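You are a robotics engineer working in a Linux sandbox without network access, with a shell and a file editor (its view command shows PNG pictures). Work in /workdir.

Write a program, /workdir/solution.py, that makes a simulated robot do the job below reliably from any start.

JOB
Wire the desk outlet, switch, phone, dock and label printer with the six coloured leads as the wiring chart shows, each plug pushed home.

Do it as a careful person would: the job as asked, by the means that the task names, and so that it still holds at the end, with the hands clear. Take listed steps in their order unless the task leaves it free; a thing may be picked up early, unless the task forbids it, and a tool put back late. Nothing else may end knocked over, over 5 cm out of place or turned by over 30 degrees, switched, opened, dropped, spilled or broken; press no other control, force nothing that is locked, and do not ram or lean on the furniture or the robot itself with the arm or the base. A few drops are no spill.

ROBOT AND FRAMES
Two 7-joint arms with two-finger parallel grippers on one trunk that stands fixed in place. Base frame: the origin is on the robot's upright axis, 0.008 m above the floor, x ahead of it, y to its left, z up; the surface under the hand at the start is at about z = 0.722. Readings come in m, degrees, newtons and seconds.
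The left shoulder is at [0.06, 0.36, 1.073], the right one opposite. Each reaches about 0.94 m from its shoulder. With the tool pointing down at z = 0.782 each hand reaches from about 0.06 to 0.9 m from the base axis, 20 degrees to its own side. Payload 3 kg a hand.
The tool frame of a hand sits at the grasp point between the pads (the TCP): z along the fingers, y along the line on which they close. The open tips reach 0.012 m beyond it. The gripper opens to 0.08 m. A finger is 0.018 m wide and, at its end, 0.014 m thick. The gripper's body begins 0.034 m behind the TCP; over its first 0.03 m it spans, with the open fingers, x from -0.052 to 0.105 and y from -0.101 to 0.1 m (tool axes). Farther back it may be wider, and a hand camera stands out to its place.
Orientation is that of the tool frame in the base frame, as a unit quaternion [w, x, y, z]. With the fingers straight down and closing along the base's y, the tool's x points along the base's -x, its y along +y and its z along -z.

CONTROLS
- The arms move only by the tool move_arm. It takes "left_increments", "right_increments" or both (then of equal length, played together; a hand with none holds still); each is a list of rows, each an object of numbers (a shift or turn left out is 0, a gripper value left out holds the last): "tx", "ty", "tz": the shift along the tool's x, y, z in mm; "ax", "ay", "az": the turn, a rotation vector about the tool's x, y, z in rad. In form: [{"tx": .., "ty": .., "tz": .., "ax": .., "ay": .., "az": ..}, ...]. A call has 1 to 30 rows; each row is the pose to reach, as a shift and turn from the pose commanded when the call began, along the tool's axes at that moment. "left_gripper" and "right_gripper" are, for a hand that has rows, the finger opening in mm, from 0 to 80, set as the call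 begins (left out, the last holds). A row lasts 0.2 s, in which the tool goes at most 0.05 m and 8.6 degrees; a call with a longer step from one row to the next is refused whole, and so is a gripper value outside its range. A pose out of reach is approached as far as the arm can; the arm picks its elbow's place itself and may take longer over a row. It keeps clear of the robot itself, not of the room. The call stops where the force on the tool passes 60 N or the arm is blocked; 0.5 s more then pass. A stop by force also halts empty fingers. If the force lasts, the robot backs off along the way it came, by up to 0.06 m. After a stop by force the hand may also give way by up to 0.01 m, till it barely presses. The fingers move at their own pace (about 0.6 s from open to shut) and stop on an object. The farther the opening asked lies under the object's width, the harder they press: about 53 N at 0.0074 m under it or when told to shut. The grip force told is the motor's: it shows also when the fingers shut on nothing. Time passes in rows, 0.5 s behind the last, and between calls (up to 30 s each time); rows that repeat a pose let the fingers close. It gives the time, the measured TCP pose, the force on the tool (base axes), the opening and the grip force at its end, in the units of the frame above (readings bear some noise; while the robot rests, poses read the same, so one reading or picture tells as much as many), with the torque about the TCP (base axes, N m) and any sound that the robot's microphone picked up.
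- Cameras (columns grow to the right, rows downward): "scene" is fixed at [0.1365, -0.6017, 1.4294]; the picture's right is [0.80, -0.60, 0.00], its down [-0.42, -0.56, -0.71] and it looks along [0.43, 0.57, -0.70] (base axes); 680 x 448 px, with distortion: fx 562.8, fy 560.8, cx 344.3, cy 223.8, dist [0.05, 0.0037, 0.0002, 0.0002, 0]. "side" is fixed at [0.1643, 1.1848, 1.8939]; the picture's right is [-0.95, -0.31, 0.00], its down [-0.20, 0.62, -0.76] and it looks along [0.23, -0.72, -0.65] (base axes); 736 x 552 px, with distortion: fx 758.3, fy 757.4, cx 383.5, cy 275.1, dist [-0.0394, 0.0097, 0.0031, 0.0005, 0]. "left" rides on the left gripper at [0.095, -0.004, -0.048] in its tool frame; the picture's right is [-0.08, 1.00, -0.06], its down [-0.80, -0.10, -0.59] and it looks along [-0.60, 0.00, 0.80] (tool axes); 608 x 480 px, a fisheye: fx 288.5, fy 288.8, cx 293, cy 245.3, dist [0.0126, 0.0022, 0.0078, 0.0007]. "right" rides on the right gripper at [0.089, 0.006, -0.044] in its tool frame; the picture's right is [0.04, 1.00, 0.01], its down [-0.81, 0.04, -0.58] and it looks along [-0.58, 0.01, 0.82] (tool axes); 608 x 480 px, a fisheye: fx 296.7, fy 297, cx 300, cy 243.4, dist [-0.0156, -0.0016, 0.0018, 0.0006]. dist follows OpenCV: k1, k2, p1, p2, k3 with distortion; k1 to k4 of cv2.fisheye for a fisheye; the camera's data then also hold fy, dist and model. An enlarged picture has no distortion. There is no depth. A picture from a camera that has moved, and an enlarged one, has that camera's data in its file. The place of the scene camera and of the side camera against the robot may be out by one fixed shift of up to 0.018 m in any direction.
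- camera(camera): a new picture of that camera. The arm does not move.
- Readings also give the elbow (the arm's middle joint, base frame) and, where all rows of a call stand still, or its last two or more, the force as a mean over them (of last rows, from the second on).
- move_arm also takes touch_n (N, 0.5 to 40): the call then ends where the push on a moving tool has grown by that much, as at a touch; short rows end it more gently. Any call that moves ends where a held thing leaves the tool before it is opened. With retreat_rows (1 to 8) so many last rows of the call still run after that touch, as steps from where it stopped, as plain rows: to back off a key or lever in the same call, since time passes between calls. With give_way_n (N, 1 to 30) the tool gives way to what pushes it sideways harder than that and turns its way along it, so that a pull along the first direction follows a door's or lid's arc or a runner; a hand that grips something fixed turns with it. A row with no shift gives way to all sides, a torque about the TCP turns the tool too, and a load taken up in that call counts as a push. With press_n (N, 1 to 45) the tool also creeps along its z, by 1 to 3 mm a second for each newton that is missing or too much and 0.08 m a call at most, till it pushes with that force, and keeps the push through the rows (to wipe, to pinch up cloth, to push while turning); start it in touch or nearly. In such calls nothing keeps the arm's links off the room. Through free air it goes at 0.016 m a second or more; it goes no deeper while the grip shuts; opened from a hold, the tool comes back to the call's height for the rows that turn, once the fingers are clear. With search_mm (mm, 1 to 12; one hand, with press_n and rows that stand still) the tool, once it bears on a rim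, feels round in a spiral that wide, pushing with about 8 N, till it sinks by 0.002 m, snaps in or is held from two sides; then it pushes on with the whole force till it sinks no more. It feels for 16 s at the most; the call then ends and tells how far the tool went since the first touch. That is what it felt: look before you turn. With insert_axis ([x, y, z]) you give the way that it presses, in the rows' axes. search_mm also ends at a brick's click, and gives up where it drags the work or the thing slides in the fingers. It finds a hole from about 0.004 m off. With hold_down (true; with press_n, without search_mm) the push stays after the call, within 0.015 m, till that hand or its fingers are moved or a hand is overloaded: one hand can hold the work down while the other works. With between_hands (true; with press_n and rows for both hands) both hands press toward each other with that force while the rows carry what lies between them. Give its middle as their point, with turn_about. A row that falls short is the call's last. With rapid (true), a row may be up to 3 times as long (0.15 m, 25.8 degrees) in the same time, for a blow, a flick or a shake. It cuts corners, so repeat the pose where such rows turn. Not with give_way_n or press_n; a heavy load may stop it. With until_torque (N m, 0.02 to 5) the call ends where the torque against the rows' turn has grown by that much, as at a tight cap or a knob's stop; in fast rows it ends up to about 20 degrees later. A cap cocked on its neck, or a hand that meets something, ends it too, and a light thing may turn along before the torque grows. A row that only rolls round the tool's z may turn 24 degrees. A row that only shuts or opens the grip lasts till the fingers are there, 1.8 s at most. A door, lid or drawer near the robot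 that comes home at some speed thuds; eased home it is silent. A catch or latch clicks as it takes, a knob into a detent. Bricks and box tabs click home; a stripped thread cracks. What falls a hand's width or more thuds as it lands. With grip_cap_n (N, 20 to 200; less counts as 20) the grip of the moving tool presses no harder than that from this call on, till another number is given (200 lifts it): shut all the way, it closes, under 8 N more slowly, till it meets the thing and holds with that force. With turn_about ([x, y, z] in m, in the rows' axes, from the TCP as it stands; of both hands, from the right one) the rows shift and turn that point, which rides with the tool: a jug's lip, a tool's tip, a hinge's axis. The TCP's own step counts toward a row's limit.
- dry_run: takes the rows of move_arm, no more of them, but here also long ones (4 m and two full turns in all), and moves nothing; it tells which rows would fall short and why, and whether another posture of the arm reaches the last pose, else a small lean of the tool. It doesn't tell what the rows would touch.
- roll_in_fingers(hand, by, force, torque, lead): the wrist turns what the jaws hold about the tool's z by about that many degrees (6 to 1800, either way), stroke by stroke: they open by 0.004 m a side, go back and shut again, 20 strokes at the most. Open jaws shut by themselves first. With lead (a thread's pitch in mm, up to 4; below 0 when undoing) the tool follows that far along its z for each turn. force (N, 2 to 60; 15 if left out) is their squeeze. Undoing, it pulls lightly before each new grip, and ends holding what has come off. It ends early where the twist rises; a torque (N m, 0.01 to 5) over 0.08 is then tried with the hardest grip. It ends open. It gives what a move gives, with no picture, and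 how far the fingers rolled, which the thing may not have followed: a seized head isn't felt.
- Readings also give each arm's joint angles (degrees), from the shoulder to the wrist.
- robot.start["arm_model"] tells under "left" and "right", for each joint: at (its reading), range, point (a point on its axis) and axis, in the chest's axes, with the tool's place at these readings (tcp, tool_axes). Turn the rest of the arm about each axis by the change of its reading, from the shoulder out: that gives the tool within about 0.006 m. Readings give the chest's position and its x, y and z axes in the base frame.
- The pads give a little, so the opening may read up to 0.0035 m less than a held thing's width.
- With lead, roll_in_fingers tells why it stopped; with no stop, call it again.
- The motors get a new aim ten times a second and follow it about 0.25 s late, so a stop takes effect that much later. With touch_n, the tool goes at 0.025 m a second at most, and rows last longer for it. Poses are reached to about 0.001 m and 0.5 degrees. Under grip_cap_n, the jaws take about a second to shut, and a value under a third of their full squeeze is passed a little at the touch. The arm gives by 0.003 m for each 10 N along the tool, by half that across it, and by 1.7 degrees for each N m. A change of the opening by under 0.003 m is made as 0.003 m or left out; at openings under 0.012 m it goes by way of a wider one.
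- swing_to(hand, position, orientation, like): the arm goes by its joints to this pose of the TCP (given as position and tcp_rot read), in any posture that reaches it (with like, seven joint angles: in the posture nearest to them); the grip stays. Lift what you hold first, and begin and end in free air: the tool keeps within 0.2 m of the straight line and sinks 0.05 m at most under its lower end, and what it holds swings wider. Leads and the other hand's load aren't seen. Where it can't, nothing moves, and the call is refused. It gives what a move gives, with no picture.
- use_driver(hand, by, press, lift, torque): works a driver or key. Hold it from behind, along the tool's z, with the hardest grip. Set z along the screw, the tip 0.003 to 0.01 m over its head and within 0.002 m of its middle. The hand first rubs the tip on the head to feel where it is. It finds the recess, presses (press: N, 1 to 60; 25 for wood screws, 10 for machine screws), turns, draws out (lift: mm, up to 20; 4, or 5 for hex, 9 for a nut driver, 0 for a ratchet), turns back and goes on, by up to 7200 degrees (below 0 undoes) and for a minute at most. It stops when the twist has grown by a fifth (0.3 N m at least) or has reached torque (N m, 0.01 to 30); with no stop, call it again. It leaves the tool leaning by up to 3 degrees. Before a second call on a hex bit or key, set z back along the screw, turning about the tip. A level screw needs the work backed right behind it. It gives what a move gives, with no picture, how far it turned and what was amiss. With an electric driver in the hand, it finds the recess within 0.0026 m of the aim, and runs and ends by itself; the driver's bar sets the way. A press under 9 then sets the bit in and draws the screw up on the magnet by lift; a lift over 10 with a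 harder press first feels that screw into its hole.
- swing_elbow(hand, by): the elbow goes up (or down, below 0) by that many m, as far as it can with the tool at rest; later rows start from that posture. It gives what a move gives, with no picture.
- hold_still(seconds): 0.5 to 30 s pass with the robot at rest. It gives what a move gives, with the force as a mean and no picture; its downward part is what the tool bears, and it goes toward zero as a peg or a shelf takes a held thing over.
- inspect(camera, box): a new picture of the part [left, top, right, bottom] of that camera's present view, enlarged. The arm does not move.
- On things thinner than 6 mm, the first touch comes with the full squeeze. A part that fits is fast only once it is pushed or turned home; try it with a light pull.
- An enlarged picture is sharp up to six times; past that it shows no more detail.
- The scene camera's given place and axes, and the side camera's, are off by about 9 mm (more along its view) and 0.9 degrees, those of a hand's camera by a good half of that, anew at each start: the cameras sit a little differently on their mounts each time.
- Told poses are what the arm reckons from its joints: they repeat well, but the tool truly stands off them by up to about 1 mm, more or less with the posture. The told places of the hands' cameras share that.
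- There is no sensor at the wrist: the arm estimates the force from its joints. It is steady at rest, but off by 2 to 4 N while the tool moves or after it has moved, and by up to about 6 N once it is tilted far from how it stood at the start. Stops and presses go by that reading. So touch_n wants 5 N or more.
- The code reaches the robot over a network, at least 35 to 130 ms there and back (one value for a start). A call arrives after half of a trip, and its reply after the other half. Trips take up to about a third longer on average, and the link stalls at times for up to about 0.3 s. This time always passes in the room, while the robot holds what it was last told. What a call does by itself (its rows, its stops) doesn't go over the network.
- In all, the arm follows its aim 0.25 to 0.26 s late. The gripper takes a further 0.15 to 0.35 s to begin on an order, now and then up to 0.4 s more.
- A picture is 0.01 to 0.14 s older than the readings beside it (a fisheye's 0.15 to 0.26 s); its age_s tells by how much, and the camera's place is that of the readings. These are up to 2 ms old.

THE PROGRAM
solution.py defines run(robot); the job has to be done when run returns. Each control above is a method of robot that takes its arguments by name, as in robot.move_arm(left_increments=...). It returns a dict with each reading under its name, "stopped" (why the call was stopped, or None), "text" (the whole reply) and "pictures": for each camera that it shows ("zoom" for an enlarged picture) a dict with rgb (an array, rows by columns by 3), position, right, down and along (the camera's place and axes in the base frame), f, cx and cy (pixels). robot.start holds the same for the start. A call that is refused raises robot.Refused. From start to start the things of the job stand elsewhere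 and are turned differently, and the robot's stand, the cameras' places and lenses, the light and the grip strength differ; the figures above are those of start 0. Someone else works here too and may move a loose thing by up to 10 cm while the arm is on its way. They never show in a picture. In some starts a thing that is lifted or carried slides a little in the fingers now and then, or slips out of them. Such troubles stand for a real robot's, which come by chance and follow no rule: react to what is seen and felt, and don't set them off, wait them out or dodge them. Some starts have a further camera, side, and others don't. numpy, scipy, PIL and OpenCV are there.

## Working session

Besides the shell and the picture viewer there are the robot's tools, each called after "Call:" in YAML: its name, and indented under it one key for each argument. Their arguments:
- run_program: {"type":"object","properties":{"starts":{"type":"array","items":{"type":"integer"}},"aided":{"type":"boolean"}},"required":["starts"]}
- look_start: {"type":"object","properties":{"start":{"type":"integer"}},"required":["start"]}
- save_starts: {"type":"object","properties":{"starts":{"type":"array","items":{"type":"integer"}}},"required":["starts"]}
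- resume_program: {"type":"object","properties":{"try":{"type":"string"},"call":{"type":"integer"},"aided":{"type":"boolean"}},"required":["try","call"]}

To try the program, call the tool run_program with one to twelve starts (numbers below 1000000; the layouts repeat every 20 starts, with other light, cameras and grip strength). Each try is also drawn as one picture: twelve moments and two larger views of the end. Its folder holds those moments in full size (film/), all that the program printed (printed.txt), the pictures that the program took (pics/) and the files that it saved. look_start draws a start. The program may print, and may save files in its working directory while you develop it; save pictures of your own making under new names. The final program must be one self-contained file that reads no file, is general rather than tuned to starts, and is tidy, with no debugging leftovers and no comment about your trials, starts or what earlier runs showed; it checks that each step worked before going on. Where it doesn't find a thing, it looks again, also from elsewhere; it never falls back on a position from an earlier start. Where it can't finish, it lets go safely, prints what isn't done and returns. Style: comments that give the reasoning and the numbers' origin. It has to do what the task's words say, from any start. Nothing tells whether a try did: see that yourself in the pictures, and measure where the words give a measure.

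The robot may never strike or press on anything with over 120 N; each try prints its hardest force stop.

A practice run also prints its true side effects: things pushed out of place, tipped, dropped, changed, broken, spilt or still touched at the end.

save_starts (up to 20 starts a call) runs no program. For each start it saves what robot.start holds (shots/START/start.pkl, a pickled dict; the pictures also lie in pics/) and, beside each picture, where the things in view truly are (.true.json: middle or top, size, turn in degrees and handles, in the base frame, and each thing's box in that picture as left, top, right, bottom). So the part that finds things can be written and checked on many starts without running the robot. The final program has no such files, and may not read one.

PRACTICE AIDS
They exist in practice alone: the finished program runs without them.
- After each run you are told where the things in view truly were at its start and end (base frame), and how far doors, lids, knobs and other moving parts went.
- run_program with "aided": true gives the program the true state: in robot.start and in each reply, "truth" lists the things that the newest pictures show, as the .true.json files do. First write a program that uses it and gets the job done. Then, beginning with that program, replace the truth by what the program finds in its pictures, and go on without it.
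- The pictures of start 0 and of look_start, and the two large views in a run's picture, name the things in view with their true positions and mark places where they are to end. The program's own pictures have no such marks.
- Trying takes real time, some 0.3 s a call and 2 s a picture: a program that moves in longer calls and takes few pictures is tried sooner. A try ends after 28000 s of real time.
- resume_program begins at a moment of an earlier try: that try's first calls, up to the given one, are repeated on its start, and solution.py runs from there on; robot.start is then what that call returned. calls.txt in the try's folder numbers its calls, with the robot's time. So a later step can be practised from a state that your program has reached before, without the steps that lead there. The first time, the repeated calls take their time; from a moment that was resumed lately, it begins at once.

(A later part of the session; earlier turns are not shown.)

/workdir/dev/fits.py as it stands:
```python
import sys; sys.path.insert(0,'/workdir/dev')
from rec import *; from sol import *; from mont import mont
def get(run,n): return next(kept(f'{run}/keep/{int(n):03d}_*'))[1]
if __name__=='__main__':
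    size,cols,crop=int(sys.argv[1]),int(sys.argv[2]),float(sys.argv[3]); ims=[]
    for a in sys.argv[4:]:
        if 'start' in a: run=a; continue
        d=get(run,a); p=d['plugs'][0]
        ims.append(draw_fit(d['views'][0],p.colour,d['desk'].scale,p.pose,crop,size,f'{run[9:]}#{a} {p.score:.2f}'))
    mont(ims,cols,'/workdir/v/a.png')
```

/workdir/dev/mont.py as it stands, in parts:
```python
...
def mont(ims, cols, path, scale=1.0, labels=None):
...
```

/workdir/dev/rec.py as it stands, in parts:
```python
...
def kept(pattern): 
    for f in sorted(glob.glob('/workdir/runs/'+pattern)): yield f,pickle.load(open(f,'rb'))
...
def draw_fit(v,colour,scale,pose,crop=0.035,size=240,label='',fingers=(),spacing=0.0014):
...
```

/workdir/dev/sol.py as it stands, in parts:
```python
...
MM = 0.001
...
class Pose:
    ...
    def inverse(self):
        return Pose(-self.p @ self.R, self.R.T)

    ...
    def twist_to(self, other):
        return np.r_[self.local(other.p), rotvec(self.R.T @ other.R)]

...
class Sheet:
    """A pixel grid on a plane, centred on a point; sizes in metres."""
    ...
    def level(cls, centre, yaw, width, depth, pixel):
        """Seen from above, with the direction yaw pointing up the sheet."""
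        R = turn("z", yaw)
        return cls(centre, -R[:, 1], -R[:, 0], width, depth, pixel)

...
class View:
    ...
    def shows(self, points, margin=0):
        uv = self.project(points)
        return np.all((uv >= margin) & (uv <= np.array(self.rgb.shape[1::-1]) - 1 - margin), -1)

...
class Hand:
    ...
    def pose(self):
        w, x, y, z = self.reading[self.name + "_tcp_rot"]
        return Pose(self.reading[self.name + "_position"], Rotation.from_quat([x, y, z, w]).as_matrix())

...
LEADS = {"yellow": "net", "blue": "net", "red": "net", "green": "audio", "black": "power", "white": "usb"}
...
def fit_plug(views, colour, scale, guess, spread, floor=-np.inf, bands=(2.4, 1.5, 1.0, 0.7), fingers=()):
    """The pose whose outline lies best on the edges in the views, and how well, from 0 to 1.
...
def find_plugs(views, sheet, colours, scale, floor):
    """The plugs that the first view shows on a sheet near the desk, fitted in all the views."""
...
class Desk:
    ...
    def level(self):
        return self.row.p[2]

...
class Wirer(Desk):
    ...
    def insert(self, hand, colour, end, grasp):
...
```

View /workdir/v/a.png

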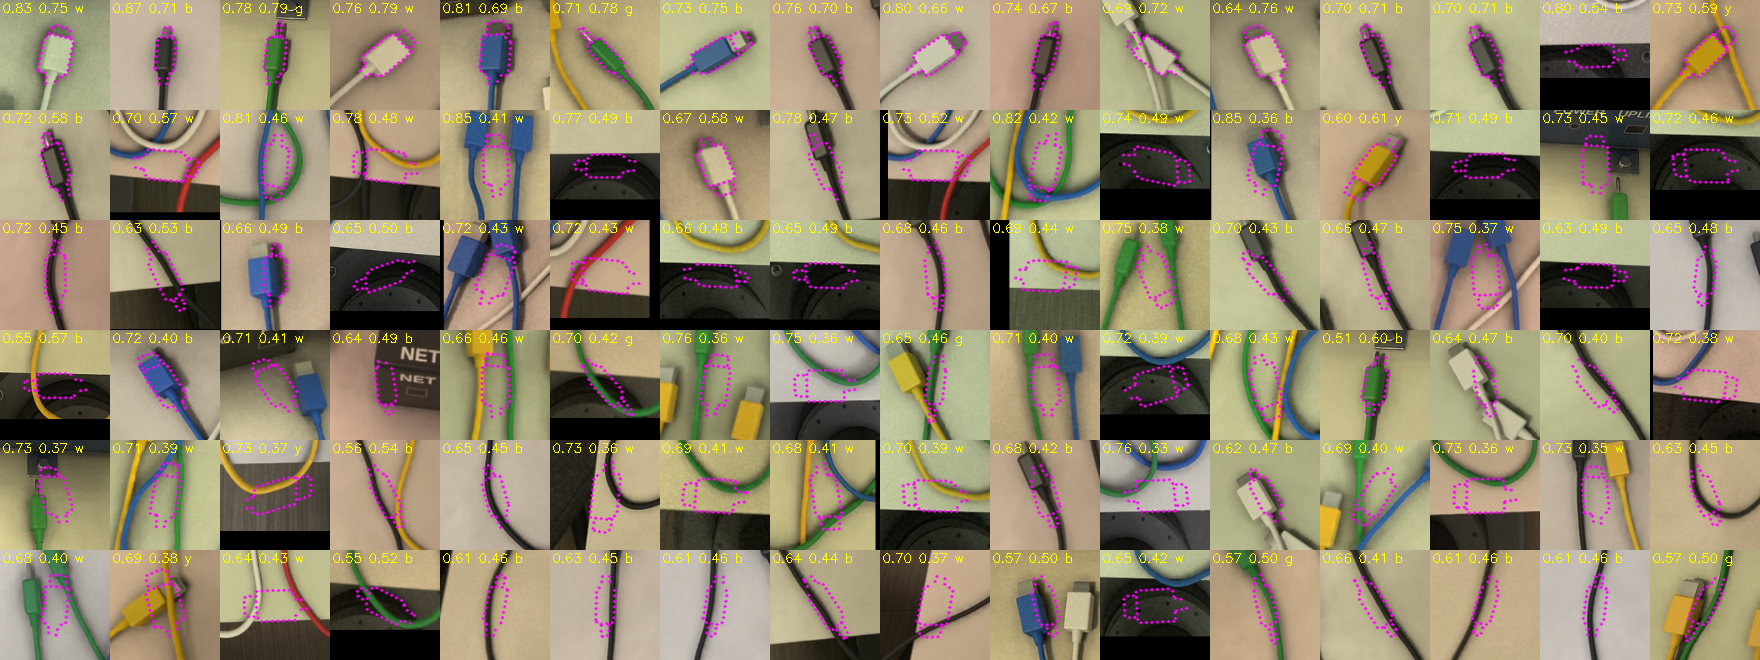

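```bash
cd /workdir && cat > dev/t9.py <<'E'
import sys; sys.path.insert(0,'/workdir/dev')
from rec import *; from sol import *; from mont import mont
import sol
sol.GOOD_FIT=0.3
rows=[]; t0=time.time(); n=0
for f,d in kept(sys.argv[1]+'/keep/*study*'):
    desk=d['desk']; views=d['views']; middle=np.r_[d['point'][:2],desk.level+7*MM]; n+=1
    for p in find_plugs(views,Sheet.level(middle,desk.row.yaw,0.19,0.19,1.25*MM),LEADS,desk.scale,desk.level):
        rows.append((p.score,draw_fit(views[0],p.colour,desk.scale,p.pose,0.035,110,'%.2f %s %d'%(p.score,p.colour[:3],sum(v.shows(p.pose.p,20) for v in views)),spacing=0.004)))
print((time.time()-t0)/n,len(rows))
rows.sort(key=lambda r:-r[0])
print(len([r for r in rows if r[0]>=0.68]))
mont([r[1] for r in rows if r[0]<0.68][:48],16,'v/a.png')
E
python3 dev/t9.py '011_*' 2>&1 | tail
```

```text
1.5761361498581736 167
80
```

View /workdir/v/a.png

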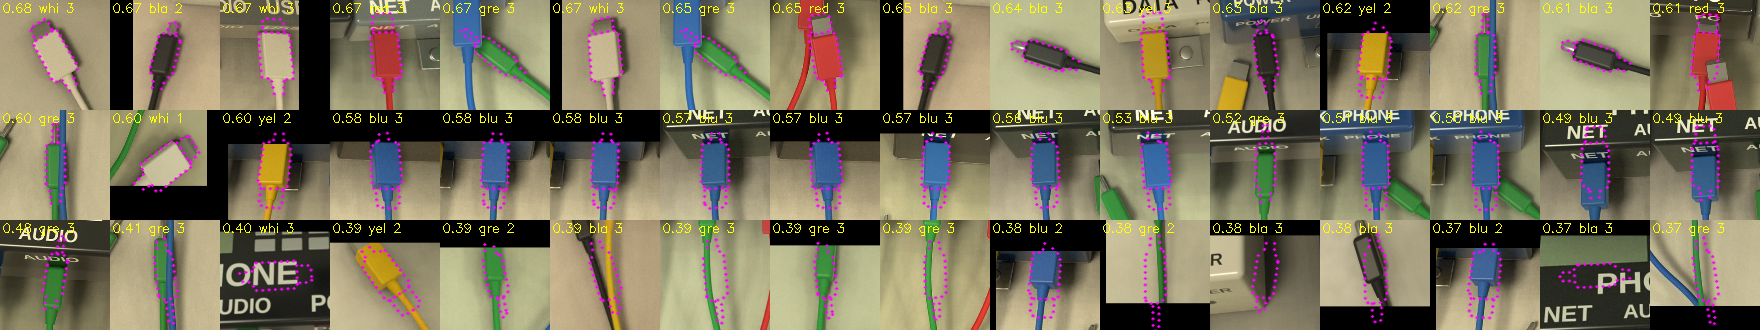

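```bash
cd /workdir && cat > dev/t6.py <<'E'
import sys; sys.path.insert(0,'/workdir/dev')
from rec import *; from sol import *; from mont import mont
from fits import get
CASES={'011_start0':[6,22,35,41,47,64,70,77,84,91],'011_start7':[12,23,30,43,49,55,62,85,93,108,114],'011_start1':[6,22,28,34,40,47,72,78,93,107]}
if __name__=='__main__':
  ims=[]
  for run,ns in CASES.items():
    for n in ns:
        d=get(run,n); c=d['plugs'][0].colour; sc=d['desk'].scale
        s,p=fit_plug(d['views'],c,sc,d['tool']@d['held'],(0.05,1,2,5,4,1.5),bands=(1.0,0.6,0.35,0.2)); h=d['tool'].inverse()@p
        tw=d['held'].twist_to(h)*[1000,1000,1000,57.3,57.3,57.3]
        ims.append(draw_fit(d['views'][0],c,sc,d['tool']@h,0.017,225,'%.2f %.1f %.1f %.1f|%.0f %.0f %.0f'%(s,*tw),(),0.0014))
  mont(ims,8,'v/a.png')
E
python3 dev/t6.py 2>&1 | tail
```

```text
(no output)
```

View /workdir/v/a.png

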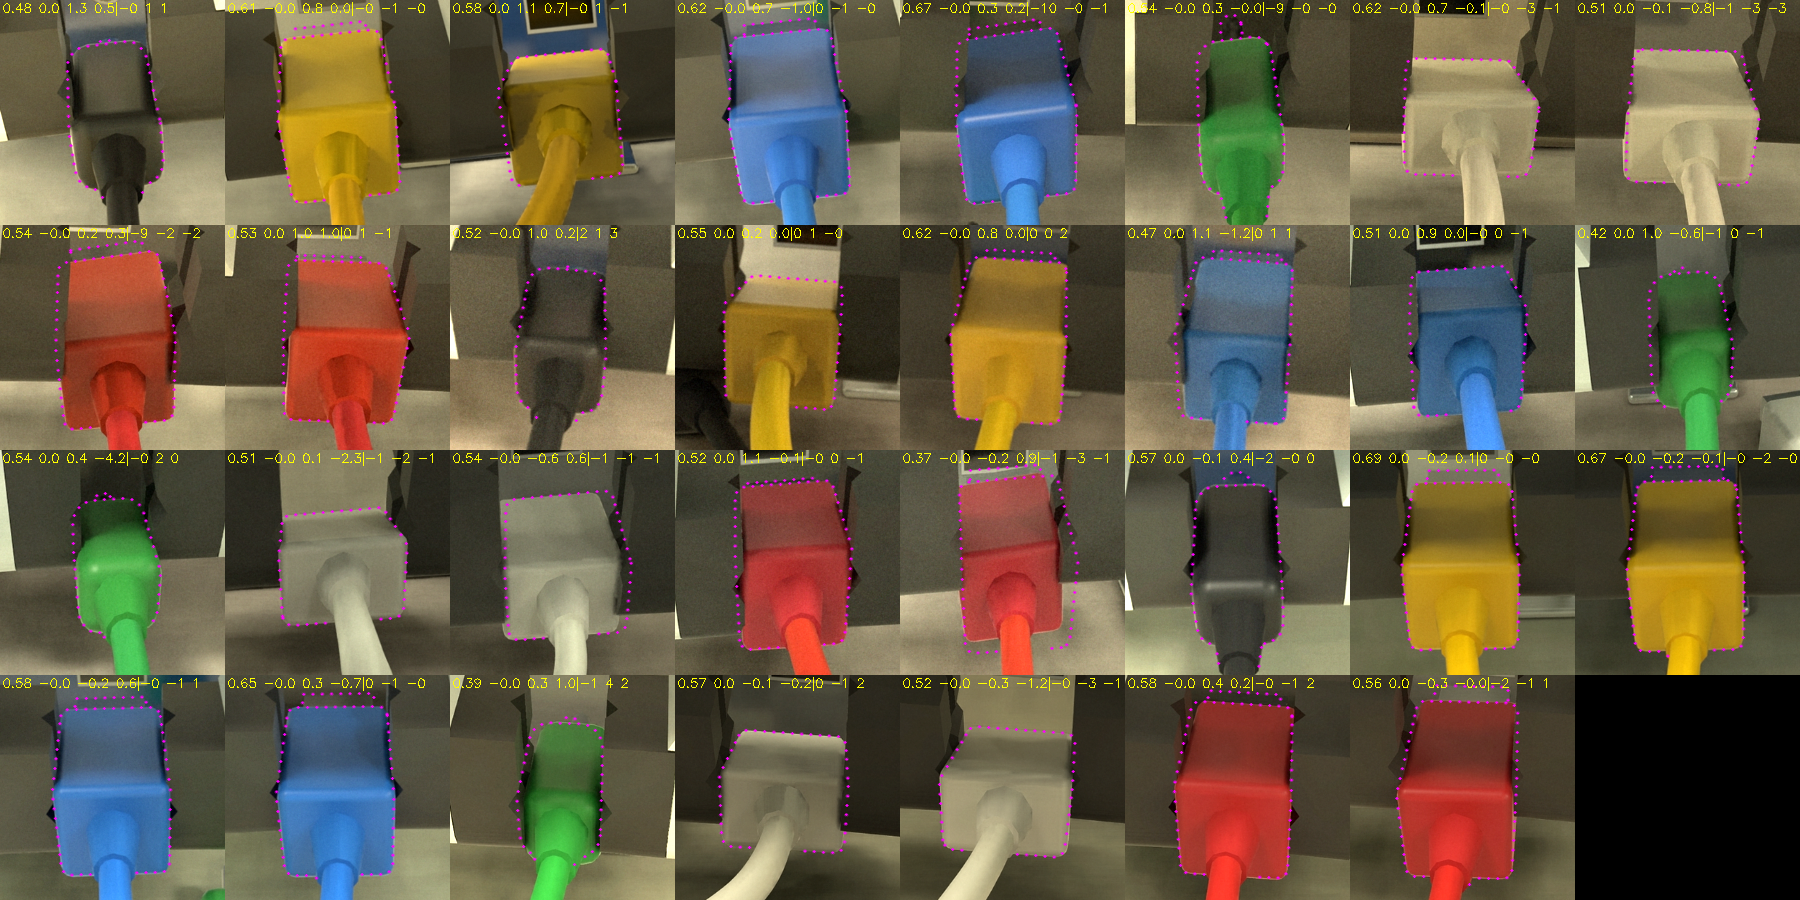

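```bash
cd /workdir && grep -h -o "stopped[^\\]*" runs/00*/printed.txt runs/011*/log.txt 2>/dev/null | sed 's/[0-9.]\+/N/g' | sort | uniq -c | sort -rn | head -12 | cut -c1-330; grep -h "pushed\|backed" runs/011_start1/log.txt | head -12; grep -h "hover" runs/011_start1/log.txt | head -5
```

```text
     10 stopped in row N (right hand): it sank and bears again, or is held from two sides; the commanded pose is now the measured one 
      6 stopped in row N (left hand): it sank and bears again, or is held from two sides; the commanded pose is now the measured one 
      3 stopped', 'text', 'taken', 'truth', 'pictures']
      1 stopped', 'text', 'time_s', 'left_position', 'left_tcp_rot', 'left_ft_force', 'left_wrist_torque', 'left_opening', 'left_grip_force', 'left_joint angles', 'left_elbow', 'right_position', 'right_tcp_rot', 'right_ft_force', 'right_wrist_torque', 'right_opening', 'right_grip_force', 'right_joint angles', 'right_elbow', "lef
      1 stopped in row N (left hand): the force on the tool passed its limit at N N (the readings are from after the stop); the commanded pose is now the measured one 
      1 stopped in row N (left hand): the force on the tool changed by as much as was asked; the commanded pose now lies on the row's line, as far along as the tool got"]
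77|85s pushed PHONE True [-10.2 -0.7 0.3] 
82|90s backed PHONE [1.2 -195.5 -0.5] -0.23 
84|92s pushed PHONE True [-10.2 -0.4 0.5] 
89|97s backed PHONE [1.3 -195.6 -0.6] -0.24 
91|100s pushed PHONE True [-11.5 -0.3 1.3] 
96|105s backed PHONE [1.6 -195.5 -0.8] -0.22 
98|107s pushed PHONE True [-8.6 0.5 -0.3] 
103|112s backed PHONE [1.3 -195.4 -0.6] -0.23 
110|121s pushed PRINTER False [1.5 -2.1 0.7] 
115|126s backed PRINTER [-34.7 -438.6 -0.0] -35.88 
117|130s pushed PRINTER False [0.2 -0.8 0.8] 
122|134s backed PRINTER [-12.1 -463.8 0.0] -21.40 
153|170s hover 0.84 [0.6 0.2 -0.2] #5
232|296s hover 0.90 [-0.2 0.1 0.2] #21
273|390s hover 0.89 [-0.0 0.1 0.1] #27
312|461s hover 0.84 [-0.1 0.0 0.2] #33
352|535s hover 0.86 [-0.1 0.0 0.0] #39
```

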